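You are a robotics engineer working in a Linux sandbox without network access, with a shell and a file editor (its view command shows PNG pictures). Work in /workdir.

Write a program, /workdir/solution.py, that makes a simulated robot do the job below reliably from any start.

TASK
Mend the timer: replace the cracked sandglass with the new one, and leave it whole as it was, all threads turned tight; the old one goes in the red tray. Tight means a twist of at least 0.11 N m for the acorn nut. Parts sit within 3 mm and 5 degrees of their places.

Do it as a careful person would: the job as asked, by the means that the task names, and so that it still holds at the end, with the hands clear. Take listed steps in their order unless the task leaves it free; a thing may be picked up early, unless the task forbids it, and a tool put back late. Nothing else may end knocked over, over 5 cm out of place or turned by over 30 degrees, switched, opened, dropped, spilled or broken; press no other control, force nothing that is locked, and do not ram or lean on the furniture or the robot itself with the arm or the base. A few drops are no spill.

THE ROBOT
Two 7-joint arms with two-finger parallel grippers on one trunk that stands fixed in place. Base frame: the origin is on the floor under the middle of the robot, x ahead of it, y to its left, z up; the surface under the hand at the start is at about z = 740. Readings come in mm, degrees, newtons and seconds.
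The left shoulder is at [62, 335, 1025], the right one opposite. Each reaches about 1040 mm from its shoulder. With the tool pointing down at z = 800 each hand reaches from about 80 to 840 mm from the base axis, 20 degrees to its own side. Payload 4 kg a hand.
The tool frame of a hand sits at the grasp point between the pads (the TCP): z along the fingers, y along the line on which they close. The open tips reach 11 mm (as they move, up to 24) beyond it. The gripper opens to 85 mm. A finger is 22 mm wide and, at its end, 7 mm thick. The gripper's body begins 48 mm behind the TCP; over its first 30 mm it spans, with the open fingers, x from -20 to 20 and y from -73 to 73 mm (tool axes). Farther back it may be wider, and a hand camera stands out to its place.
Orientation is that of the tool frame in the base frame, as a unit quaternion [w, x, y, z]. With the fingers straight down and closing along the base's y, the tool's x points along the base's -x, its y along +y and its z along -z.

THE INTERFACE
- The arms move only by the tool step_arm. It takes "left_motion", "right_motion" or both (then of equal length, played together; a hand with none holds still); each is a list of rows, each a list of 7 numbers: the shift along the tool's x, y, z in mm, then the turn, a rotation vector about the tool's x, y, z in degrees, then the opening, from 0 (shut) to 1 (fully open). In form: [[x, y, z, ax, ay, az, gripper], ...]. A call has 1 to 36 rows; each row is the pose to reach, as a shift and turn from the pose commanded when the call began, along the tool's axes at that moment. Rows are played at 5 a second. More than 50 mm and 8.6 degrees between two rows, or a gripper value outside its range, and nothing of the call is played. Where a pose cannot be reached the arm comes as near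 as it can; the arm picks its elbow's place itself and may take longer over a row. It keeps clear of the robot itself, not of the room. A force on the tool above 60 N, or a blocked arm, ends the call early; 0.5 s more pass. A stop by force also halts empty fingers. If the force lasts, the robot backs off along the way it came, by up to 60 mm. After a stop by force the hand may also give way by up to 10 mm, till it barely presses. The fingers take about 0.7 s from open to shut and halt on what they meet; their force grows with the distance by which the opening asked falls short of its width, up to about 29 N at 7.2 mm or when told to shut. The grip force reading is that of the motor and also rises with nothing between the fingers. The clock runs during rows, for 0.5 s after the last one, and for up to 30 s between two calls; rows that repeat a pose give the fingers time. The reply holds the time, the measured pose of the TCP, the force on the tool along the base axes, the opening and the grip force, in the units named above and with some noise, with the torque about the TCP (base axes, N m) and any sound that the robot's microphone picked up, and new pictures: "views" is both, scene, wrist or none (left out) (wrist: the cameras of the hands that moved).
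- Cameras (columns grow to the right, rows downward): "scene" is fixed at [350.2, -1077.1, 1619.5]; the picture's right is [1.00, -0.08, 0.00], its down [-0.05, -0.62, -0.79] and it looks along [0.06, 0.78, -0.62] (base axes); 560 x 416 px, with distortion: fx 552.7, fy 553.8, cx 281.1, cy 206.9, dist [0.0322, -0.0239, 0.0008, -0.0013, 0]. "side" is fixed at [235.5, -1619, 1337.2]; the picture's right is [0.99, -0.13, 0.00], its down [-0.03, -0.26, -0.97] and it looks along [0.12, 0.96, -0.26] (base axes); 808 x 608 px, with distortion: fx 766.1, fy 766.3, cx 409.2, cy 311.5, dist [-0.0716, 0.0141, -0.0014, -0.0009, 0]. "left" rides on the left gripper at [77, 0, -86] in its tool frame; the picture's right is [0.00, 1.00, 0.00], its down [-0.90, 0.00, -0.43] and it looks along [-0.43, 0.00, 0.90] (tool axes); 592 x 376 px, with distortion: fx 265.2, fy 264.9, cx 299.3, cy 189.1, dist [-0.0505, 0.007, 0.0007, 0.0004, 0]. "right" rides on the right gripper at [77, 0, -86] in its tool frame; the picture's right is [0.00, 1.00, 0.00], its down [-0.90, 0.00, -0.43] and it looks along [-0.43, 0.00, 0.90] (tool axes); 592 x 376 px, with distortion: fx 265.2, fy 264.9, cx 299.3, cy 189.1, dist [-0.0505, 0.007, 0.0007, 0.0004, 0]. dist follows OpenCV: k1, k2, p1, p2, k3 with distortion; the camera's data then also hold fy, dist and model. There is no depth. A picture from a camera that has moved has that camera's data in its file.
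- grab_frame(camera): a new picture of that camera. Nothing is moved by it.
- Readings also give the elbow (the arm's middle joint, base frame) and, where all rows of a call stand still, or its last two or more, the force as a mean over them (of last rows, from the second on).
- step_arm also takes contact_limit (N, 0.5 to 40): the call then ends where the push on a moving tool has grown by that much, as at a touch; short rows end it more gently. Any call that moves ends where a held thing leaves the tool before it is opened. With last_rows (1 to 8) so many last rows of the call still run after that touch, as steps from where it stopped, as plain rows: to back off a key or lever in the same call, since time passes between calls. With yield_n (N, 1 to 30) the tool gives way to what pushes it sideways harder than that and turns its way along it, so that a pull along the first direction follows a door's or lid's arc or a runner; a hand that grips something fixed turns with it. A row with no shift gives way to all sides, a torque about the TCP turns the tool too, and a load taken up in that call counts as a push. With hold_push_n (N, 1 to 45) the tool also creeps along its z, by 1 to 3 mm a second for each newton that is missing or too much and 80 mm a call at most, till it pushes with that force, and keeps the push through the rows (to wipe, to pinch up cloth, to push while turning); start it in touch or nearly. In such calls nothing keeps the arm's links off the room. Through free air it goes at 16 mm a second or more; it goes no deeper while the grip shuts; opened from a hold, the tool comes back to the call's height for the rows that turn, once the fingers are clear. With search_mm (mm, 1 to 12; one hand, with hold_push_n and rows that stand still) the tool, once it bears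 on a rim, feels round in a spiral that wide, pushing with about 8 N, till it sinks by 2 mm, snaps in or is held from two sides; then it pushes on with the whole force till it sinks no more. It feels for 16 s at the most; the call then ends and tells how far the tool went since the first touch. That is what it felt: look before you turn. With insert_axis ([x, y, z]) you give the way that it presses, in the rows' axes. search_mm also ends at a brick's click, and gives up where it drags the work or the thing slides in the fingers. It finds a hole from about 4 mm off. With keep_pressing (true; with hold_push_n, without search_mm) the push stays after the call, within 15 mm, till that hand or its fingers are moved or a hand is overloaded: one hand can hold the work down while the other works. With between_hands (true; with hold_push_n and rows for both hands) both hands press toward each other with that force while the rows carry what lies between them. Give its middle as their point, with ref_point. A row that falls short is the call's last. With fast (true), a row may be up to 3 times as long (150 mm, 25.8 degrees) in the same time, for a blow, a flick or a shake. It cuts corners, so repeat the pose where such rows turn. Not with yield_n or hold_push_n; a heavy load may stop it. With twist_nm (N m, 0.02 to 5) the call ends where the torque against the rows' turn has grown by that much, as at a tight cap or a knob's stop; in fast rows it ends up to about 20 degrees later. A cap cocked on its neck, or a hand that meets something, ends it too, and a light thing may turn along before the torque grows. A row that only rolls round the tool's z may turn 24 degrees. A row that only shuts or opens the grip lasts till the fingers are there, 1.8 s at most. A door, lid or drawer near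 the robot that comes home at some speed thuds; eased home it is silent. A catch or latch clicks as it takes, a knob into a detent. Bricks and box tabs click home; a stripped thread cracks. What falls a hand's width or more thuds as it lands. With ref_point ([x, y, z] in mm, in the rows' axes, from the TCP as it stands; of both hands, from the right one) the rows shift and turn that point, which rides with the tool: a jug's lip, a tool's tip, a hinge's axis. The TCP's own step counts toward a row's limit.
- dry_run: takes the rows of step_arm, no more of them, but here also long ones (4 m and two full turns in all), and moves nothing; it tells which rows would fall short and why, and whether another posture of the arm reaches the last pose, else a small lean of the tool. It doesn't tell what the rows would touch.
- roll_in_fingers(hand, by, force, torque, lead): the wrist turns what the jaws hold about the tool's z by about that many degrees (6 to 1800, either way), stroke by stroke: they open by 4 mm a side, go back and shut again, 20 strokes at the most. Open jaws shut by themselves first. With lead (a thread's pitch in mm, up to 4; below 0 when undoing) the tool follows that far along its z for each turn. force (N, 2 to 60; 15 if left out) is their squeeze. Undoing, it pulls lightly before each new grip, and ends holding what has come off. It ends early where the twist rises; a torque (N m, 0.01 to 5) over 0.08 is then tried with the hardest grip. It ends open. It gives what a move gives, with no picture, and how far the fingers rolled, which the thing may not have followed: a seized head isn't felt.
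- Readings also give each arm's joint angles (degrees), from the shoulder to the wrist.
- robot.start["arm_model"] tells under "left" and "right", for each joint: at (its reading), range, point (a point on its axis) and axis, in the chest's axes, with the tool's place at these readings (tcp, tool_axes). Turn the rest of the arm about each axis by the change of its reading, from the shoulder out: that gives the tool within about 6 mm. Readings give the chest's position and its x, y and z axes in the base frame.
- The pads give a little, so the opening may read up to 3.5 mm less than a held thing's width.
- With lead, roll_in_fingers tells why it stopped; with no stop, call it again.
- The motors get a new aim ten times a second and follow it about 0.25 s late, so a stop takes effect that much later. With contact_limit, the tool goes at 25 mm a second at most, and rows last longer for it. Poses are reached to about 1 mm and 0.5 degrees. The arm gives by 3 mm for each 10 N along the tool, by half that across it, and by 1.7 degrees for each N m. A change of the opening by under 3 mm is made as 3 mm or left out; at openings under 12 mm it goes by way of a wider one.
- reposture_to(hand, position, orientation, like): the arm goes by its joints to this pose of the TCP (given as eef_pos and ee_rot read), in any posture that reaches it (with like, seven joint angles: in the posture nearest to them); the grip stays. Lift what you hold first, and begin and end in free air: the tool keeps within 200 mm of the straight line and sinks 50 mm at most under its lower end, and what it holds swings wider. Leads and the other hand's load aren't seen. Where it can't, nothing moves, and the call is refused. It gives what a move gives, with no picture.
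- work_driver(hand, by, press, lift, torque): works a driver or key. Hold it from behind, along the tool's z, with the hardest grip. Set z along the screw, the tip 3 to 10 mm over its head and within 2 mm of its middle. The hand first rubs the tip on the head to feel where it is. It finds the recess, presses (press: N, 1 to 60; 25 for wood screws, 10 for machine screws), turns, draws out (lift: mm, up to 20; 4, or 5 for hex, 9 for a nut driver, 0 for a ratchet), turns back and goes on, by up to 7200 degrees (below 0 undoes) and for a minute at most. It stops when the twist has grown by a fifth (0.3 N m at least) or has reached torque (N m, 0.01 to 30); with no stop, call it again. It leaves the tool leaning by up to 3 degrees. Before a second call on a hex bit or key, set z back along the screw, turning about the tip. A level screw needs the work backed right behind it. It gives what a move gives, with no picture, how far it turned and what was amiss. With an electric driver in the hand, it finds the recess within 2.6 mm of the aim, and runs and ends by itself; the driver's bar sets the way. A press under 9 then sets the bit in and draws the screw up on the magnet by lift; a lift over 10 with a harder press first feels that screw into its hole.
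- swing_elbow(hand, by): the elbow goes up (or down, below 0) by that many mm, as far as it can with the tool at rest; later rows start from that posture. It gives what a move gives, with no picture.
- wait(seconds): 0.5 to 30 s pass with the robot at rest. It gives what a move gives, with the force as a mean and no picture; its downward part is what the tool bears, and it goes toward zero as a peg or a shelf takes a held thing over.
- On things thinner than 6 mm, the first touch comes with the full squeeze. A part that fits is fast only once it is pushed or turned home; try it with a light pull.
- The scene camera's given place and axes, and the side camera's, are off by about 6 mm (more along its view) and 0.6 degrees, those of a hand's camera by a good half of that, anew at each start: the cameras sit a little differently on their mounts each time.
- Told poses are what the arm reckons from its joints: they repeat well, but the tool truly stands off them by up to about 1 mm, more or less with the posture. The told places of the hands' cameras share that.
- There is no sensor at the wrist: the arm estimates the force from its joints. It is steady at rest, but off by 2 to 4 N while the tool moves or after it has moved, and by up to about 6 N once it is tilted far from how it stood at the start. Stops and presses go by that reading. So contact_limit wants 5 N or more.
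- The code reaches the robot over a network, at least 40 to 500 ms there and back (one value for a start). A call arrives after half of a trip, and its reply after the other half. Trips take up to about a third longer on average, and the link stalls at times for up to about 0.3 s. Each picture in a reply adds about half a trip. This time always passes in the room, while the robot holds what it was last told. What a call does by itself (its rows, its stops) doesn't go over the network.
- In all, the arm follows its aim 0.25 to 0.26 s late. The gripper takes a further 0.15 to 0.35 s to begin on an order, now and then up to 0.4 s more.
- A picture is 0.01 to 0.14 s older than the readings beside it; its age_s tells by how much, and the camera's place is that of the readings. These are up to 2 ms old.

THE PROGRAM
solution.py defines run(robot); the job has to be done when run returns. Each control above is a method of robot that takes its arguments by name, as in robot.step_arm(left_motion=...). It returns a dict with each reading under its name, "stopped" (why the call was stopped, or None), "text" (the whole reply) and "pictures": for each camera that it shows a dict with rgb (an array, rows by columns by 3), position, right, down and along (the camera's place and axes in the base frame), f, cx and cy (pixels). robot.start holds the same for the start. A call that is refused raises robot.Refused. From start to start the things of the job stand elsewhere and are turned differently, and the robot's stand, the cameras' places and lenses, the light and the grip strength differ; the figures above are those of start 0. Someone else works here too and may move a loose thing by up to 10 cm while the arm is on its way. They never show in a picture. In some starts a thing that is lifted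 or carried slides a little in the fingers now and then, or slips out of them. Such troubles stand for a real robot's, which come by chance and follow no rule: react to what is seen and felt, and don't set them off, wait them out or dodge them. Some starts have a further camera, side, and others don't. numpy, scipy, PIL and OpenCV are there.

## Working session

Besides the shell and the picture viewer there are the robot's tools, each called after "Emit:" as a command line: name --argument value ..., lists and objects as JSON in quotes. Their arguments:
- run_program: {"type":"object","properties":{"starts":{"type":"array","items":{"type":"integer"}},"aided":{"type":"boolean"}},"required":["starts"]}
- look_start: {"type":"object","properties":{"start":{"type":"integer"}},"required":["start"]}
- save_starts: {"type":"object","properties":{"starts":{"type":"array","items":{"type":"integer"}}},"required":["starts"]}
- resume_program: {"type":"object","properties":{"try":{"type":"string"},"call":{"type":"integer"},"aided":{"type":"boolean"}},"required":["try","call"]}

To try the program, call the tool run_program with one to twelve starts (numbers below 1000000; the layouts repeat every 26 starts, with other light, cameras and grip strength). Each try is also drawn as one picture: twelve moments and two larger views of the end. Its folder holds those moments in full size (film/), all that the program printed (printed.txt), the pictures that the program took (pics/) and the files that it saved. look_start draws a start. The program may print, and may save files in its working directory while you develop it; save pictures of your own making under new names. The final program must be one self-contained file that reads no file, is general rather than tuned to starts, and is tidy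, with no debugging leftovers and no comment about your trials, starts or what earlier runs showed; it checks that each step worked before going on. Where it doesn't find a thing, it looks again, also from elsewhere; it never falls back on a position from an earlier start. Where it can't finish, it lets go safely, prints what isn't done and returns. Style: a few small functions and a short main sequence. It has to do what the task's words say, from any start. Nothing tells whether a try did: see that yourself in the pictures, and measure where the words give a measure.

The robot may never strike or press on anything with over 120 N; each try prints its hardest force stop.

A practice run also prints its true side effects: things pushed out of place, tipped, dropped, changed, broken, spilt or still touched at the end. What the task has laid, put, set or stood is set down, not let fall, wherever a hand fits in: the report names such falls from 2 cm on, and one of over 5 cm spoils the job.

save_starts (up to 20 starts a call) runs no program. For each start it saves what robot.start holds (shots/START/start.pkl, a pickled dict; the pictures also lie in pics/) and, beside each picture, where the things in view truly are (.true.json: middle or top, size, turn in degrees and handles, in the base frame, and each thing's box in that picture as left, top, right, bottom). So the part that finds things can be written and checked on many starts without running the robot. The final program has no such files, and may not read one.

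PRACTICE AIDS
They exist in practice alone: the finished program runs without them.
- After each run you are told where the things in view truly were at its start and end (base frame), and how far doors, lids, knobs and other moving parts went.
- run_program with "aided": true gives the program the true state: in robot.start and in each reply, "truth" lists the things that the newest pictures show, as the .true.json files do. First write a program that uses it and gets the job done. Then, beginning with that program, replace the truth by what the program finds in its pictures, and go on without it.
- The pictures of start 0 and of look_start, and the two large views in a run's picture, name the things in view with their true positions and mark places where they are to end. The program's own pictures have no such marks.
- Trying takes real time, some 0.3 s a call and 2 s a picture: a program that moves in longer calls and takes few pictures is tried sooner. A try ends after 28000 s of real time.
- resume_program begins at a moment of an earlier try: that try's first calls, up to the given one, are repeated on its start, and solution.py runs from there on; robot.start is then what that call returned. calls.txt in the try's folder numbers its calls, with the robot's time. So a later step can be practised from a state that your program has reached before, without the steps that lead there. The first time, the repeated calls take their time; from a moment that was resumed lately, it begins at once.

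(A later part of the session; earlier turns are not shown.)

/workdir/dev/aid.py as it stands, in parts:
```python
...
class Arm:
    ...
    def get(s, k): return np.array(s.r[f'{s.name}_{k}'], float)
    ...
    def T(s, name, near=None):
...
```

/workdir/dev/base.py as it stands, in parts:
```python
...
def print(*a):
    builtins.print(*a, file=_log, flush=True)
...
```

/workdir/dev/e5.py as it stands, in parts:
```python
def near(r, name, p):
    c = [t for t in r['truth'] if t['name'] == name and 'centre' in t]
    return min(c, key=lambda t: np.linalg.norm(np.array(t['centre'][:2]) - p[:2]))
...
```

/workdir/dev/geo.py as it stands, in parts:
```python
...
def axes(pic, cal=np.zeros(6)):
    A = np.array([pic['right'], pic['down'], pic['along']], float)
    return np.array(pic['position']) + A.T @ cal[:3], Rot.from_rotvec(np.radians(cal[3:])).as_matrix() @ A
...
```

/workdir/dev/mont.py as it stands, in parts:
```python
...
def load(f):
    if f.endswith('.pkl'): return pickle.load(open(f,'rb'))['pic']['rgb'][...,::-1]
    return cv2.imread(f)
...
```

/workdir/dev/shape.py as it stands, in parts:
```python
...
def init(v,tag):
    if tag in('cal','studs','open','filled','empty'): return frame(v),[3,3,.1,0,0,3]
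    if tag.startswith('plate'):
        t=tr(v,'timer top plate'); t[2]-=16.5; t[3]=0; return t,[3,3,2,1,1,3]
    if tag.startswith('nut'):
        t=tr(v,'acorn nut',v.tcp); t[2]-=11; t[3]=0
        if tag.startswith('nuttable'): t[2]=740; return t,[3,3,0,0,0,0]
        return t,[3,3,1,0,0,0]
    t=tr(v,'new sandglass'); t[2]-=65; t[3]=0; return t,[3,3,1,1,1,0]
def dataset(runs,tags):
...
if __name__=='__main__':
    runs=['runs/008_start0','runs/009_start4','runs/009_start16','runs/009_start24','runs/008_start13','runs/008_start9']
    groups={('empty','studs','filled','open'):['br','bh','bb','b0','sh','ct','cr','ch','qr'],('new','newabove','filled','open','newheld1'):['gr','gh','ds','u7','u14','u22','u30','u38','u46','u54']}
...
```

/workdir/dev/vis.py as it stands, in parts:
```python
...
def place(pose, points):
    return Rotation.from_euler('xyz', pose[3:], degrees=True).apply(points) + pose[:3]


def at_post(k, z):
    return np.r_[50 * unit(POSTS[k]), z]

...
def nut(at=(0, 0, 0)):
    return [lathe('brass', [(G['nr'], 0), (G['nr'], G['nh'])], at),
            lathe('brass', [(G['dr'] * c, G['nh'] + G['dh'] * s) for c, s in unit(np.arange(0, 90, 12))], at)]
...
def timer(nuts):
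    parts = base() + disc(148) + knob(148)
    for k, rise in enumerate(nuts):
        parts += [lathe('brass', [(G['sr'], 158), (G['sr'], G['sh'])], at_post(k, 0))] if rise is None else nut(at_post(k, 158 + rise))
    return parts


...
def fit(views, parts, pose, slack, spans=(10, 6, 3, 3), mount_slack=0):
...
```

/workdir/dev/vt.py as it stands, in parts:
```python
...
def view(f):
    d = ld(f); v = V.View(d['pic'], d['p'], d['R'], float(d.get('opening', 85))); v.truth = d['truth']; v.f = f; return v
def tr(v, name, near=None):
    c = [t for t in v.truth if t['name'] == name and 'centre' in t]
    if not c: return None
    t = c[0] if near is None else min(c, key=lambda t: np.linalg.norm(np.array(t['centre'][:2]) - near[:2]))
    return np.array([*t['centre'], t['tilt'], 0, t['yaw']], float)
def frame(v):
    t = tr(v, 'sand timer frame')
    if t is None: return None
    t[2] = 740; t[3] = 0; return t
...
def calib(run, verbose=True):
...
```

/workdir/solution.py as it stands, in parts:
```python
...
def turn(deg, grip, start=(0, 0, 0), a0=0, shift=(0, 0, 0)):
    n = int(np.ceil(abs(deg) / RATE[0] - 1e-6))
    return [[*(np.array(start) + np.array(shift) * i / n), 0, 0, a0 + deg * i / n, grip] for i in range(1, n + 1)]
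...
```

```bash
cd /workdir; sed -i "s/^G = dict.*/G = dict(nr=10.5, nh=13, dr=9.25, dh=9, pr=64, pb=1.5, br=65.9, b0=0.01, bh=8, bb=3, sr=3, cr=7, ct=149, ch=5, qr=4.3, hr=3.4, gr=20, gh=6.7, sh=165, u7=20, u14=24.5, u22=25.75, u30=25.6, u38=22.4, u46=18.2, u54=13, ds=0.75)/" dev/vis.py; cat > /tmp/t.py <<'E'
import sys; sys.path.insert(0,'/workdir/dev')
from vt import *
for s,c in ((3,'009_start3'),(9,'009_start9'),(21,'009_start21'),(4,'009_start4'),(18,'009_start18'),(12,'007_start12')):
    calib('runs/'+c,False); out=[]
    for f in sorted(glob.glob(f'runs/010_start{s}/*_nutin.pkl')):
        v=view(f); F=frame(v); N=tr(v,'acorn nut',v.tcp)
        if F is None: continue
        rises=[]
        for k in range(3):
            n=tr(v,'acorn nut',V.place(F,V.at_post(k,0))); rises.append(n[2]-909 if np.linalg.norm(n[:2]-V.place(F,V.at_post(k,0))[:2])<9 else 0)
        k=np.argmin([np.linalg.norm(V.place(F,V.at_post(k,0))[:2]-N[:2]) for k in range(3)])
        p,q=V.fit([v],V.timer(rises),F+[1,-1,0,0,0,1],[3,3,1,0,0,3])
        n=V.place(p,V.at_post(k,158+rises[k]))
        p2,q2=V.fit([v],V.nut(),np.r_[n,0,0,0],[1,1,.5,0,0,0],(4,3))
        e=n[:2]-N[:2]; out.append([*e,p[2]-740,p[5]-F[5],q,*(v.axes.T@(p2[:3]-n)),q2])
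    out=np.array(out); print(s,len(out),'mean',out.mean(0),'\n     std',out.std(0),'minq',out[:,4].min().round(2),out[:,-1].min().round(2))
E
python3 /tmp/t.py
```

```text
3 30 mean [ 0.78  0.48  0.1   0.24  0.83 -0.17  0.05  0.12  0.82] 
     std [0.33 0.25 0.22 0.45 0.06 0.24 0.09 0.09 0.05] minq 0.71 0.7
9 30 mean [-0.55  0.38  0.72 -0.3   0.83 -0.17  0.01  0.14  0.79] 
     std [0.3  0.38 0.51 0.27 0.06 0.22 0.11 0.07 0.07] minq 0.72 0.65
21 30 mean [-0.82 -0.11 -0.11  0.13  0.83 -0.18  0.    0.05  0.77] 
     std [0.35 0.39 0.33 0.32 0.08 0.21 0.09 0.08 0.06] minq 0.66 0.61
4 30 mean [-0.09 -0.54  0.   -0.06  0.86 -0.26 -0.06  0.07  0.78] 
     std [0.36 0.36 0.15 0.48 0.05 0.28 0.13 0.07 0.09] minq 0.77 0.54
18 30 mean [ 0.14  0.31  0.11  0.23  0.83 -0.29 -0.    0.15  0.75] 
     std [0.28 0.31 0.2  0.49 0.04 0.2  0.12 0.09 0.09] minq 0.72 0.54
12 30 mean [ 0.05  0.01 -0.04 -0.29  0.87 -0.16  0.01  0.08  0.84] 
     std [0.35 0.49 0.2  0.37 0.04 0.18 0.07 0.06 0.04] minq 0.77 0.75
```

```bash
cd /workdir; for s in 16 24; do echo == $s; grep -E "^(new|plate|   >>|old|knob|lying|stood|turned|free|nut down|lifted|down)" runs/009_start$s/log.txt | sed -E 's/j \[[^]]*\]//; s/ +/ /g; s/l0 //; s/sand ti/fr/; s/stopped in row.*the force on the tool changed/STOP/' | cut -c1-170; done; grep -l "left the tool" runs/*/log.txt; grep -h -E "^(pull|nut down)" runs/008*/log.txt | cut -c1-110 | head -20
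```

```text
== 16
knob [632.9 -15.8 926.2] y96 o27.7 F [1. 0.3 0.9] fr [633, -16, 823] -84 0 15.4 27
lifted [632.9 -15.6 940.4] y96 o27.7 F [ -0.6 0.4 -10.1] fr [632, -16, 837] -84 1 16.8 37
down [539.7 -24.8 926.4] y96 o27.7 F [-0.8 1.7 -8.6] fr [540, -25, 823] -84 0 STOP 24.1 89
nut down [370.1 65.3 766. ] y317 o20.5 F [0. 0.3 0.2] acorn n [373, 63, 751] 89 0 STOP 150.7 396
nut down [630.3 145.1 765.6] y244 o20.5 F [ 0. -0.1 1.9] acorn n [631, 146, 751] 15 0 STOP 270.3 641
nut down [360.9 -95.4 765.8] y21 o20.5 F [-2. 2.1 2.2] acorn n [361, -95, 751] 159 0 STOP 412.2 899
knob [545.6 -25.6 925.4] y67 o27.7 F [-1.5 1.6 0.8] timer t [546, -26, 904] -83 0 fr [545, -26, 823] -83 0 437.7 937
plate up [545.3 -25.7 950. ] y67 o27.7 F [-0.7 1.1 -1.9] timer t [545, -26, 929] -83 0 fr [545, -26, 823] -83 0 cracked [545, -26, 823] -83 0 440.4 942
plate down [625.9 380.2 781.7] y259 o27.7 F [1.1 3. 6.1] timer t [626, 381, 761] 109 0 454.9 979
old at [545.7 -26.2 875.8] y127 l-25 o72.3 F [-0.6 1.3 3.1] cracked [545, -26, 823] -83 0 fr [545, -26, 823] -83 0 485.0 1016
old grip [545.7 -26.2 876. ] y127 l-25 o50.5 F [-0.7 1.3 3.1] cracked [546, -26, 823] -83 0 fr [545, -26, 823] -83 0 486.7 1020
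old up [545.1 -26.1 936.1] y127 l-25 o50.5 F [-2.4 -2.8 -1.2] cracked [545, -26, 883] -84 1 fr [545, -26, 823] -83 0 490.6 1028
old out [ 605.2 -105.7 935.3] y127 l-25 o50.5 F [-1.2 1.9 0.5] cracked [605, -106, 883] -84 0 fr [545, -26, 823] -83 0 495.5 1037
old down [ 511.3 -237.4 862. ] y128 l-25 o50.5 F [-1.4 1.6 6.1] cracked [512, -238, 809] -82 0 503.2 1050
lying [489. 102. 765. 13. 90.] blue [482.69676818 146.1539232 765. ] 98.12441593940396
lying grip [494.9 62.8 768.8] y98 o51.2 F [-1.1 2.6 5.1] new san [488, 102, 765] 11 90 526.6 1085
lying up [494.5 63.3 849.4] y98 o51.2 F [-1.4 -0.4 -0.1] new san [487, 102, 845] 11 90 529.4 1090
turned [515. 450.6 899.9] y90 l-90 o51.2 F [-1.4 -2.3 -0.4] new san [513, 447, 860] -71 3 537.1 1105
stood [515.4 449.5 845.4] y90 l-90 o51.2 F [-0.3 -3.2 5.1] new san [514, 446, 806] -71 3 STOP 542.1 1115
free [515.4 520.2 845.5] y90 l-90 o84.8 F [-1.9 -5.3 -0.9] new san [511, 445, 805] -71 0 545.3 1119
new grip [510.5 445.2 858.6] y194 o51.5 F [-1.3 1.5 1.9] new san [511, 446, 805] -71 0 560.0 1137
new in [544.4 -25.6 935.5] y247 o51.5 F [-1. 2.5 1.2] new san [545, -26, 882] -19 0 fr [545, -26, 823] -83 0 570.5 1153
new down 3.5 [547.1 -27.2 881.6] y247 o51.5 F [-1.8 0.2 1.8] new san [548, -27, 828] -18 0 fr [545, -26, 823] -83 0 STOP 576.3 1163
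new searched [540.7 -27.1 876.9] y247 o51.5 F [ 4.9 -4. 3.1] new san [543, -26, 823] -16 2 fr [545, -26, 823] -83 0 593.5 1193
 >> clock: 593.5 | the left tool went since the first touch: [-6.5, 0.1, -4.6]
new down 0 [538.1 -23.9 879.6] y247 o51.5 F [-2. 0.7 -0.5] new san [539, -24, 826] -18 0 fr [538, -23, 823] -84 0 STOP 598.8 1203
new searched [534.8 -23.9 876.5] y247 o51.5 F [ 1.4 -1.2 3.3] new san [536, -24, 823] -16 1 fr [538, -23, 823] -84 0 616.1 1235
 >> clock: 616.1 | the left tool went since the first touch: [-3.9, -0.1, 0.2]
new left [534.8 -22.8 958.5] y247 o68.3 F [-1.5 0.3 -0.4] new san [537, -24, 823] -17 0 fr [538, -23, 823] -84 0 620.5 1240
plate down 2.5 [540.6 -22.3 943.1] y186 o27.7 F [-0.2 0.1 3. ] timer t [540, -22, 921] 36 0 fr [538, -23, 823] -84 0 new san [537, -24, 823] -17 0 STOP 655.7 1290
plate searched [539. -23. 926.1] y186 o27.7 F [-1.1 -0.3 1.3] timer t [538, -23, 904] 36 0 fr [538, -23, 823] -84 0 new san [537, -24, 823] -17 0 stopped in row 2 (left h
 >> clock: 661.0 | the left tool went since the first touch: [-1.6, -0.5, -17.1] | stopped in row 2 (left hand): it sank and bears again, or is held from two sides; the c
plate down 0 [538. -23.4 926.1] y187 o27.7 F [-1.1 -1. 3.9] timer t [538, -23, 904] 37 0 fr [538, -23, 823] -84 0 new san [537, -24, 823] -17 0 STOP 671.4 1325
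== 24
knob [692.3 113.2 926.6] y122 o27.5 F [ 0.4 -1. -1. ] fr [692, 113, 823] -118 0 18.5 30
lifted [692.6 113. 940.2] y122 o27.5 F [ -0.8 -1.2 -10.7] fr [692, 113, 836] -117 0 20.1 42
down [625.2 130.5 927. ] y122 o27.5 F [-1. -0.3 -9.4] fr [624, 131, 823] -118 0 STOP 28.1 100
nut down [435. 165.1 766.4] y335 o20.3 F [ 0.5 0. -0.6] acorn n [435, 165, 751] 54 0 STOP 165.7 417
nut down [440.5 75.3 768.5] y17 o20.3 F [-0.2 -1.2 0.1] acorn n [440, 75, 751] 93 0 STOP 296.1 685
nut down [465.2 239.7 765.5] y326 o20.8 F [0.2 0.2 1.5] acorn n [465, 240, 751] 48 0 STOP 433.8 918
knob [622.6 131.1 925.9] y153 o27.5 F [-0.1 -0.9 -0.9] timer t [623, 131, 904] -117 0 fr [624, 131, 823] -117 0 459.4 956
plate up [623.1 131.3 949.9] y153 o27.5 F [-0.3 -1.1 -1.1] timer t [624, 131, 928] -117 0 fr [624, 131, 823] -117 0 cracked [624, 131, 823] -117 0 462.7 962
plate down [405.3 409.7 782.1] y308 o27.5 F [ 1.2 -1. -0.7] timer t [405, 410, 761] 38 0 STOP 478.1 992
old at [624. 131. 875.8] y93 l-25 o72.3 F [-1.6 -0.1 -1.5] cracked [624, 131, 823] -117 0 fr [624, 131, 823] -117 0 514.8 1047
old grip [624. 131.1 876.3] y93 l-25 o50.4 F [-1.7 0. -1.6] cracked [624, 131, 823] -117 0 fr [624, 131, 823] -117 0 517.0 1052
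old up [624.7 130.9 936. ] y93 l-25 o50.4 F [ 0.1 -1. -0.5] cracked [624, 130, 883] -117 1 fr [624, 131, 823] -117 0 521.5 1062
old out [628.7 30.8 935.3] y93 l-25 o50.4 F [ 0.1 -0.6 -1.7] cracked [628, 31, 882] -117 1 fr [624, 131, 823] -117 0 527.0 1070
old down [ 574.8 -109. 863. ] y140 l-25 o50.4 F [-0.5 -0.6 1.7] cracked [574, -109, 809] -71 1 STOP 536.2 1084
new grip [619.5 334.6 865.9] y180 o51.5 F [ 0.3 -0.2 -1.5] new san [619, 334, 813] -120 0 562.7 1117
new in [624.6 131.6 935.9] y213 o51.5 F [ 0.2 -0.1 -2.5] new san [624, 131, 883] -88 0 fr [624, 131, 823] -117 0 573.3 1135
new down 3.5 [628.3 131.9 882.2] y213 o51.5 F [ 0. -0.5 -1.7] new san [628, 132, 829] -88 0 fr [624, 131, 823] -117 0 STOP 580.6 1151
new searched [625.4 131.8 881.1] y213 o51.5 F [-0.8 -1.6 3.6] new san [627, 132, 828] -87 3 fr [624, 131, 823] -117 0 598.0 1181
 >> clock: 598.0 | the left tool went since the first touch: [-2.9, -0.3, -1.2]
new down 0 [622.5 131.4 880.8] y213 o51.5 F [ 0.8 0.1 -1.6] new san [624, 132, 828] -87 3 fr [624, 131, 823] -117 0 STOP 604.5 1193
new searched [627.3 137.5 876.2] y213 o51.5 F [-1.4 0.6 4.6] new san [626, 135, 824] -86 4 fr [624, 131, 823] -117 0 622.0 1224
 >> clock: 622.0 | the left tool went since the first touch: [5.1, 5.6, -4.4]
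new left [627.3 137.3 957.6] y213 o68.0 F [ 0.2 -1.4 -1. ] new san [624, 131, 823] -84 0 fr [624, 131, 823] -117 0 627.7 1233
plate down 2.5 [626.1 131. 945.5] y150 o27.5 F [-0.2 -0.7 -1.2] timer t [627, 131, 921] -117 0 fr [624, 131, 823] -117 0 new san [624, 131, 823] -84 0 STOP 668.5 1283
plate searched [630.8 132.7 944.5] y150 o27.5 F [-4. 2.6 4.2] timer t [631, 132, 922] -115 2 fr [626, 133, 824] -119 1 new san [626, 134, 825] -86 1 686.4 1324
 >> clock: 686.4 | the left tool went since the first touch: [4.5, 1.5, -1.3]
plate down 0 [624.5 135.3 927. ] y144 o27.5 F [ 0.8 -0.6 -2.6] timer t [625, 135, 904] -120 0 fr [625, 135, 823] -120 0 new san [626, 135, 823] -87 0 STOP 697.6 1346
 >> clock: 871.3 | the left tool went since the first touch: [0.4, 13.5, -0.4]
runs/006_start15/log.txt
runs/009_start16/log.txt
runs/009_start21/log.txt
runs/009_start3/log.txt
runs/009_start9/log.txt
pull [382.8 -74.6 939.7] y273 l0 o20.9 F [ 2.5  1.5 -0.9]  acorn n [383, -75, 925] 7 1 sand ti [349, -39, 823]
nut down [530.6  20.2 766. ] y197 l0 o20.9 F [-0.6  2.8  2.1]  acorn n [532, 20, 751] -69 0 j [ 61  62  55  82
pull [363.8  10.4 940.1] y277 l0 o20.9 F [ 2.   2.3 -1. ]  acorn n [364, 10, 926] 6 0 sand ti [350, -38, 823] 
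nut down [370.3 154.8 765.9] y264 l0 o20.9 F [0.5 2.1 1.2]  acorn n [371, 154, 751] -7 0 j [ 73  54  68 125 -6
pull [297.5 -57.4 940.4] y266 l0 o20.9 F [ 1.   1.4 -0.1]  acorn n [298, -56, 925] 2 0 sand ti [343, -42, 823]
nut down [355.3 225.  766.6] y269 l0 o20.9 F [0.6 1.8 2.3]  acorn n [356, 227, 751] 4 0 j [ 51  39  44 132 -58
pull [670.  101.2 940. ] y304 l0 o20.8 F [-1.  1.  1.]  acorn n [670, 101, 925] 32 0 sand ti [623, 119, 823] -
pull [573.4   3.8 940.9] y292 l0 o20.8 F [ 0.7  1.1 -0.4]  acorn n [573, 4, 925] 1 0 sand ti [544, 43, 823] -1
pull [649.   65.8 940.6] y300 l0 o20.3 F [-0.7  1.5 -1.7]  acorn n [650, 65, 925] 42 0 sand ti [602, 75, 823] 
pull [471.  -86.1 940.4] y279 l0 o20.7 F [ 1.3 -0.6  1.8]  acorn n [472, -87, 927] -23 0 sand ti [452, -41, 82
```

```bash
cd /workdir
cat > dev/main.py <<'E'
"""Mend the sand timer with the left hand, guided by its wrist camera.

Lengths are in mm and angles in degrees. A pose is [x, y, z, roll, pitch, yaw] in the base frame.
"""
import cv2
import numpy as np
from scipy.spatial.transform import Rotation

TABLE = 740.0
SHOULDER = np.array([60.0, 330.0])
REACH = 635.0    # farthest from the shoulder that the timer can stand to be worked on
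CLEAR = 965.0    # height at which the hand, also with a nut or the plate, passes over the timer
GATE = 936.0     # height at which a held sandglass passes between two posts
STROKE = 288.0   # one turn of the wrist on a nut
THREAD = 6.0     # how far a nut rises till it is free; the pitch is 1 mm
LOOKOUTS = [(400, -110, 0), (470, 110, 90), (420, 370, 45)]
CELL = 4
GRID = np.dstack(np.meshgrid(np.arange(200, 800, CELL), np.arange(-420, 700, CELL))).astype(float)
FELT = np.array([0.76, 1.0, 0.79])
COLOURS = {'wood': (22, 16, 0.12), 'brass': (46, 18, 0.35), 'cork': (36, 12, 0.3),  # hue, spread, saturation
           'red': (0, 12, 0.4), 'blue': (222, 25, 0.15), 'felt': (135, 45, 0.1)}


class Trouble(Exception):
    """A step did not work."""


# Geometry

def unit(angle):
    return np.stack([np.cos(np.radians(angle)), np.sin(np.radians(angle))], -1)


def heading(vector):
    return np.degrees(np.arctan2(vector[1], vector[0]))


def bearing(point):
    """Direction from the shoulder. The wrist turns from about 25 to 335 degrees beyond it."""
    return heading(point[:2] - SHOULDER)


def wrap(angle, low=-180, period=360):
    return (angle - low) % period + low


def distance(a, b):
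    return np.linalg.norm(a[..., :2] - b[:2], axis=-1)


def turn_of(pose):
    return Rotation.from_euler('xyz', pose[3:], degrees=True)


def place(pose, points):
    return turn_of(pose).apply(points) + pose[:3]


def pointing_down(yaw, lean):
    return Rotation.from_euler('ZY', [yaw, 180 - lean], degrees=True)


# Shapes: lists of convex parts, each a material and its corner points

def lathe(stuff, rings, at=(0, 0, 0), sides=60):
    circle = unit(np.arange(sides) * 360 / sides)
    return stuff, np.vstack([np.c_[r * circle, np.full(sides, z)] for r, z in rings]) + at


def on_post(k, z):
    return np.r_[50 * unit(90 + 120 * k), z]


def nut_shape(at=(0, 0, 0)):
    dome = [(9.25 * c, 2.5 + 9 * s) for c, s in unit(np.arange(0, 90, 12))]
    return [lathe('brass', [(10.5, -10.5), (10.5, 2.5)], at), lathe('brass', dome, at)]


def plate_shape(at=(0, 0, 0)):
    return [lathe('wood', [(62.5, 0), (64, 1.5), (64, 8.5), (62.5, 10)], at, 120),
            lathe(None, [(14, 10), (14, 33), (10, 37)], at)]


def glass_shape(filling, at=(0, 0, 0)):
    bulb = [(20, -19), (24.5, -12), (25.75, -4), (25.6, 4), (22.4, 12), (18.2, 20), (13, 28), (3, 39)]
    return [lathe('cork', [(20, -26), (20, -19.3)], at), lathe(filling, [(r - 0.75, z) for r, z in bulb], at),
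            lathe(None, [(r, 78 - z) for r, z in bulb], at), lathe('cork', [(20, 97.3), (20, 104)], at)]


class Thing:
    """A loose thing: its shape, how it is spotted and gripped, and where it was last seen."""

    def __init__(self, name, parts, colour, radius, rest, grasp=0, width=0, period=0, rolls=False):
        self.name, self.parts, self.colour, self.radius = name, parts, colour, radius
        self.rest, self.grasp, self.width = TABLE + rest, grasp, width
        self.period, self.rolls = period, rolls
        self.pose = None

    def shape(self):
        return self.parts

    def cue_height(self):
        return self.rest + 5

    def lies(self):
        return abs(self.pose[3]) > 45

    def slack(self, pose):
        """How far each number of the pose may be off."""
        return np.array([4, 4, 4 if self.radius > 15 else 0.2, 0, 0, 5 if self.period or pose[3] > 45 else 0])

    def postures(self):
        yaw = 0 if self.pose is None else self.pose[5]
        standing = [(0, yaw + turn) for turn in np.arange(-self.period / 2, self.period / 2 + 1, 10)]
        return standing + [(90, turn) for turn in range(0, 360, 15) if self.rolls]


class Timer(Thing):
    """The frame with whatever is on it. A nut is given by its rise over the plate, or None if it is off."""

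    def __init__(self):
        super().__init__('timer', [], 'wood', 64, 0, grasp=186, width=27.5, period=120)
        self.nuts, self.has_plate, self.glass = [0.0] * 3, True, 'glass'

    def shape(self):
        parts = [lathe('wood', [(65.9, 0), (65.9, 8), (63, 18)], sides=120)]
        if self.has_plate:
            parts += plate_shape((0, 0, 148))
            for k, rise in enumerate(self.nuts):
                stud = [lathe('brass', [(3, 158), (3, 165)], on_post(k, 0))]
                parts += stud if rise is None else nut_shape(on_post(k, 168.5 + rise))
            return parts
        for r, low, high in (4.3, 24, 70), (4.3, 70, 110), (4.3, 110, 144), (7, 144, 149), (3, 149, 165):
            parts += [lathe('brass', [(r, low), (r, high)], on_post(k, 0)) for k in range(3)]
        return parts + [(None, points) for _, points in glass_shape(None, (0, 0, 44)) if self.glass]

    def cue_height(self):
        return TABLE + (156 if self.has_plate else 14)

    def slack(self, pose):
        return np.array([4, 4, 1 if self.has_plate else 0.4, 0, 0, 5])

    def seat(self, point):
        return np.r_[place(self.pose, point), self.pose[3:]]

    def gap_toward(self, point):
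        return wrap(self.pose[5] + 150, heading(point[:2] - self.pose[:2]) - 60, 120)


# Seeing

class View:
    """A picture of the wrist camera, with the pixels that the gripper hides."""
    mount = np.zeros(6)  # how the camera truly sits, against what the robot tells
    gain = np.ones(3)

    def __init__(self, picture, tcp, turn, opening):
        self.picture = picture
        self.rgb = (picture['rgb'] * View.gain).astype(np.float32)
        self.hidden = np.zeros(self.rgb.shape[:2], np.uint8)
        tip, y = 24 - 13 * (opening / 85) ** 2.5, opening / 2
        for link in ([(11, y, y + 8, tip), (11, y, y + 8, tip - 38)],
                     [(7, y, y + 13, tip - 17), (14, y, y + 16, tip - 42)],
                     [(14, y - 2, y + 16, tip - 42), (18, y / 2, 55, tip - 75)]):
            corners = np.array([(s * x, w, z) for x, *ys, z in link for w in ys for s in (1, -1)])
            for side in (1, -1):
                self.hide(tcp + turn.apply(corners * [1, side, 1]))

    def hide(self, points):
        cv2.fillConvexPoly(self.hidden, cv2.convexHull(self.project(points).astype(np.int32)), 1)

    def project(self, points, mount=None):
        pic, mount = self.picture, View.mount if mount is None else mount
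        told = (points - pic['position']) @ np.array([pic['right'], pic['down'], pic['along']]).T
        true = (told - mount[:3]) @ Rotation.from_rotvec(mount[3:], degrees=True).as_matrix()
        x, y = np.clip(np.moveaxis(true[..., :2] / np.maximum(true[..., 2:], 1), -1, 0), -2, 2)
        k1, k2, p1, p2, k3 = pic['dist']
        r2 = x * x + y * y
        scale = 1 + k1 * r2 + k2 * r2 ** 2 + k3 * r2 ** 3
        return np.stack([pic['f'] * (x * scale + 2 * p1 * x * y + p2 * (r2 + 2 * x * x)) + pic['cx'],
                         pic['fy'] * (y * scale + 2 * p2 * x * y + p1 * (r2 + 2 * y * y)) + pic['cy']], -1)


def white_balance(rgb):
    pixels = rgb.reshape(-1, 3) + 1.0
    green = (2 * pixels[:, 1] - pixels[:, 0] - pixels[:, 2]) / (pixels.sum(1) + 60)
    felt = np.median(pixels[green > np.quantile(green, 0.8)], axis=0)
    return FELT * felt[1] / felt


def sample(image, uv, outside=0, how=cv2.INTER_LINEAR):
    return cv2.remap(image, uv.astype(np.float32), None, how, borderValue=outside)


def outline(view, parts, pose, mount):
    """Points on the visible outline of a shape, with their pixels, outward normals and materials."""
    parts = sorted(parts, key=lambda part: place(pose, part[1])[:, 2].max())
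    label, rows = np.zeros_like(view.hidden), []
    for number, (_, points) in enumerate(parts, 1):
        uv = view.project(place(pose, points), mount).astype(np.float32)
        hull = cv2.convexHull(uv, returnPoints=False)[:, 0]
        cv2.fillConvexPoly(label, (uv[hull] * 16).astype(np.int32), number, shift=4)
        loop = np.c_[points, uv][np.r_[hull, hull[0]]]
        way = np.r_[0, np.cumsum(np.hypot(*np.diff(loop[:, 3:], axis=0).T))]
        stops = np.linspace(0, way[-1], int(np.clip(way[-1] / 2, 12, 150)), endpoint=False)
        loop = np.stack([np.interp(stops, way, column) for column in loop.T], 1)
        along = np.roll(loop[:, 3:], -1, 0) - np.roll(loop[:, 3:], 1, 0)
        rows.append(np.c_[loop, unit(heading(along.T) - 90), np.full(len(loop), number)])
    label[view.hidden > 0] = 255
    points, uv, normal, number = np.split(np.vstack(rows), [3, 5, 7], axis=1)
    across = sample(label, uv[:, None] + normal[:, None] * [[-2], [0], [2], [3.5]], 255, cv2.INTER_NEAREST)
    stuffs = np.array([''] + [stuff or '' for stuff, _ in parts] + [''] * 255)
    stuff = stuffs[number[:, 0].astype(int)]
    keep = (across.max(1) <= number[:, 0]) & (stuffs[across[:, 2]] != stuff) & (stuff != '')
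    return points[keep], uv[keep], normal[keep], stuff[keep]


def nearest_edges(view, uv, normal, span):
    """The pixel and strength of the best colour edge across each outline point."""
    steps = np.arange(-span - 1, span + 1.1, 0.5)
    line = uv[:, None] + steps[:, None] * normal[:, None]
    rgb = sum(sample(view.rgb, line + k * normal[:, None, ::-1] * [1, -1]) for k in (-1, 0, 1)) / 3
    colour = rgb @ [[1, 0, 0.12], [-1, 1, 0.12], [0, -1, 0.12]] / (rgb.mean((1, 2), keepdims=True) + 20)
    change, steps = np.linalg.norm(colour[:, 4:] - colour[:, :-4], axis=2), steps[2:-2]
    best = np.clip((change * np.exp(-0.5 * (steps / span) ** 2)).argmax(1), 2, len(steps) - 3)
    before, peak, after = (change[np.arange(len(uv)), best + k] for k in (-2, 0, 2))
    sharp = (peak > before) & (peak > after)
    offset = steps[best] + np.where(sharp, 0.5 * (after - before) / (2 * peak - before - after + 1e-9), 0)
    return uv + offset[:, None] * normal, np.minimum(sharp * peak / 0.15, 1)


def fit(views, parts, pose, slack, spans=(10, 6, 3, 3), calibrate=False):
    """Move a shape's outline onto the edges in the views. Gives the pose and how well it matches, 0 to 1."""
    first, x = np.r_[pose, View.mount], np.zeros(12)
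    scale = np.r_[slack, calibrate * np.array([4, 4, 4, 0.5, 0.5, 0.5])]
    for span in spans:
        lines = [(view, *outline(view, parts, *np.split(first + scale * x, 2))) for view in views]
        lines = [(view, points, normal, stuff, *nearest_edges(view, uv, normal, span))
                 for view, points, uv, normal, stuff in lines if len(uv)]
        if sum(len(line[1]) for line in lines) < 15:
            return pose, 0.0
        stuff, strength = (np.concatenate([line[k] for line in lines]) for k in (3, 5))

        def misses(x):
            trial, mount = np.split(first + scale * x, 2)
            return np.concatenate([((view.project(place(trial, points), mount) - edge) * normal).sum(1)
                                   for view, points, normal, _, edge, _ in lines])

        miss = misses(x)
        slope = np.stack([100 * (misses(x + e / 100) - miss) if e @ scale else 0 * miss for e in np.eye(12)], 1)
        for _ in range(4):
            weighted = slope.T * strength / (1 + (5 * miss / span) ** 2)
            x = x - np.linalg.solve(weighted @ slope + 2 * np.eye(12), weighted @ miss + 2 * x)
            miss = misses(x)
    pose, View.mount = np.split(first + scale * x, 2)
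    hit = strength * (abs(miss) < 1.2)
    return pose, min(hit[stuff == s].sum() / ((stuff == s).sum() + 2) for s in set(stuff) if (stuff == s).sum() > 4)


def colour_map(views, colour, z):
    """For each cell of the grid at that height, the share of the views that show it in that colour."""
    hue, spread, saturation = COLOURS[colour]
    votes, seen = 0, 0
    for view in views:
        hsv = cv2.cvtColor(view.rgb, cv2.COLOR_RGB2HSV)
        match = (abs(wrap(hsv[..., 0] - hue)) < spread) & (hsv[..., 1] > saturation)
        free = (view.hidden == 0).astype(np.float32)
        uv = view.project(np.dstack([GRID, np.full(GRID.shape[:2], z)]))
        votes, seen = votes + sample(free * match, uv), seen + sample(free, uv)
    return votes / np.maximum(seen, 1)


def find(views, thing, others):
    """Try the thing's shape on the patches of its colour. Gives its pose, or None."""
    share, size = colour_map(views, thing.colour, thing.cue_height()), thing.radius / CELL
    score = cv2.GaussianBlur(share, (0, 0), 0.6 * size) - cv2.GaussianBlur(share, (0, 0), 1.2 * size)
    for other in others:
        score[distance(GRID, other.pose) < 0.8 * other.radius] = 0
    for _ in range(5):
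        if score.max() < 0.04:
            return None
        spot = GRID.reshape(-1, 2)[score.argmax()]
        score[distance(GRID, spot) < thing.radius] = 0
        guesses = [np.r_[spot, thing.rest, roll, 0, yaw] for roll, yaw in thing.postures()]
        fits = [fit(views, thing.shape(), guess, 2 * thing.slack(guess), (12, 8, 4)) for guess in guesses]
        pose = max(fits, key=lambda result: result[1])[0]
        pose, match = fit(views, thing.shape(), pose, thing.slack(pose), (4, 3))
        if match > 0.35:
            return pose
E
```

```text
(no output)
```

```bash
cd /workdir; cat > dev/vt.py <<'E'
import sys, glob, pickle, time, json, numpy as np, cv2
sys.path.insert(0, '/workdir/dev')
import main as V
from scipy.spatial.transform import Rotation as Rot
np.set_printoptions(precision=2, suppress=True, linewidth=200)
def ld(f): return pickle.load(open(f, 'rb'))
def view(f):
    d = ld(f); v = V.View(d['pic'], d['p'], Rot.from_matrix(d['R']), float(d.get('opening', 85))); v.truth = d.get('truth', []); v.f = f; v.tcp = d['p']; v.axes = d['R']; v.d = d; return v
def tr(v, name, near=None):
    c = [t for t in (v.truth if hasattr(v, 'truth') else v) if t['name'] == name and 'centre' in t]
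    if not c: return None
    t = c[0] if near is None else min(c, key=lambda t: np.linalg.norm(np.array(t['centre'][:2]) - near[:2]))
    return np.array([*t['centre'], t['tilt'], 0, t['yaw']], float)
def frame(v):
    t = tr(v, 'sand timer frame')
    if t is None: return None
    t[2] = 740; t[3] = 0; return t
def draw(v, parts, pose, sc=2, span=3, box=None):
    im = np.clip(255 * (v.rgb[..., ::-1] / 255) ** 0.75, 0, 255).astype(np.uint8)
    im = cv2.resize(im, None, fx=sc, fy=sc, interpolation=cv2.INTER_CUBIC)
    cs, _ = cv2.findContours(cv2.resize(v.hidden, None, fx=sc, fy=sc), cv2.RETR_LIST, cv2.CHAIN_APPROX_SIMPLE); cv2.drawContours(im, cs, -1, (255, 0, 255))
    if pose is not None:
        P, uv, n, part = V.outline(v, parts, pose, V.View.mount)
        if len(uv):
            e, w = V.nearest_edges(v, uv, n, span)
            for p, q, s in zip(uv, e, w):
                a = tuple(int(c) for c in (p + .5) * sc); b = tuple(int(c) for c in (q + .5) * sc)
                cv2.line(im, a, b, (0, 0, 255)); cv2.circle(im, a, 1 if sc > 1 else 0, (255, 255, 0) if np.linalg.norm(p - q) < 1.2 and s > .5 else (0, 0, 255), -1)
    if box is not None: x, y, w, h = [int(k * sc) for k in box]; im = im[y:y + h, x:x + w]
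    return im
def show(ims, cols):
    ims = list(ims)
    while len(ims) % cols: ims.append(ims[0] * 0)
    cv2.imwrite('/tmp/m.png', np.vstack([np.hstack(ims[i:i + cols]) for i in range(0, len(ims), cols)]))
def gain(run):
    V.View.gain = V.white_balance(cv2.imread(run + '/pics/000_left.png')[..., ::-1]); V.View.mount = np.zeros(6)
def calib(run, verbose=False):
    gain(run)
    fs = sorted(glob.glob(run + '/*_cal.pkl')) or sorted(glob.glob(run + '/c[0-3].pkl'))
    if not fs: return None, None
    vs = [view(f) for f in fs]; F = frame(vs[0])
    pose, q = V.fit(vs, V.Timer().shape(), F, [5, 5, 0, 0, 0, 5], (16, 12, 8, 5, 3, 3), True)
    if verbose: print(run, 'mount', V.View.mount, 'err', pose - F, 'q %.2f' % q)
    return vs, pose
E
cat > /tmp/t.py <<'E'
import sys; sys.path.insert(0,'/workdir/dev')
from vt import *
for run in sorted(glob.glob('runs/009_start*'))+['runs/008_start0','runs/008_start13']:
    gain(run); vs=[view(f) for f in sorted(glob.glob(run+'/*_over.pkl'))]; T=sum((v.truth for v in vs),[])
    t=time.time(); timer=V.Timer(); p=V.find(vs,timer,[])
    e=None if p is None else p-frame(T)
    if e is not None: e[5]=V.wrap(e[5],-60,120)
    print(run[5:],V.View.gain,'timer',e,round(V.fit(vs,timer.shape(),p,timer.slack(p),(3,))[1],2) if p is not None else '', round(time.time()-t,1),end=' ')
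    g=V.Thing('new',V.glass_shape('blue'),'blue',24,26,92,51,rolls=True); t=time.time(); p=V.find(vs,g,[])
    if p is None: print('no glass',tr(T,'new sandglass'))
    else: print('glass',V.place(p,np.array([0,0,39.]))-tr(T,'new sandglass')[:3],p[3],round(V.fit(vs,g.shape(),p,g.slack(p),(3,))[1],2),round(time.time()-t,1))
E
python3 /tmp/t.py
```

```text
009_start16 [1.07 1.   1.04] timer [-0.85  3.96  0.27  0.    0.    0.63] 0.86 1.2 glass [-1.27  3.33 -0.83] 90.0 0.73 0.3
009_start18 [1.01 1.   0.97] timer [ 1.26 -1.15  3.2   0.    0.   -0.54] 0.81 0.3 glass [ 0.65 -0.3   3.2 ] 90.0 0.68 0.3
009_start21 [1.02 1.   1.  ] timer None  1.4 glass [-3.   -1.22  5.35] 90.0 0.87 0.4
009_start24 [0.96 1.   1.01] timer None  1.4 glass [ 0.09 -0.03 -3.84] 0.0 0.91 0.3
009_start3 [1.01 1.   0.98] timer [ 2.93  1.62 -2.35  0.    0.    0.79] 0.73 0.6 glass [ 167.87 -734.87  -47.66] 90.0 0.39 0.3
009_start4 [1.01 1.   1.01] timer [ 1.17 -1.58  1.2   0.    0.   -0.62] 0.86 1.0 glass [ 229.89 -789.51   11.77] 90.0 0.39 0.3
009_start9 [1.02 1.   0.98] timer [ 3.26 -3.76 -0.18  0.    0.    0.56] 0.63 0.7 glass [ 5.66 -4.4  -4.33] 0.0 0.9 0.4
008_start0 [1.06 1.   0.98] timer [-1.37 -1.63  2.73  0.    0.   -1.02] 0.47 0.5 glass [-1.11  0.2   1.72] 0.0 0.86 0.6
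008_start13 [1.04 1.   1.03] timer [-5.14 -2.36  0.85  0.    0.   -0.18] 0.51 1.8 glass [-5.05 -2.88  3.12] 0.0 0.62 0.6
```

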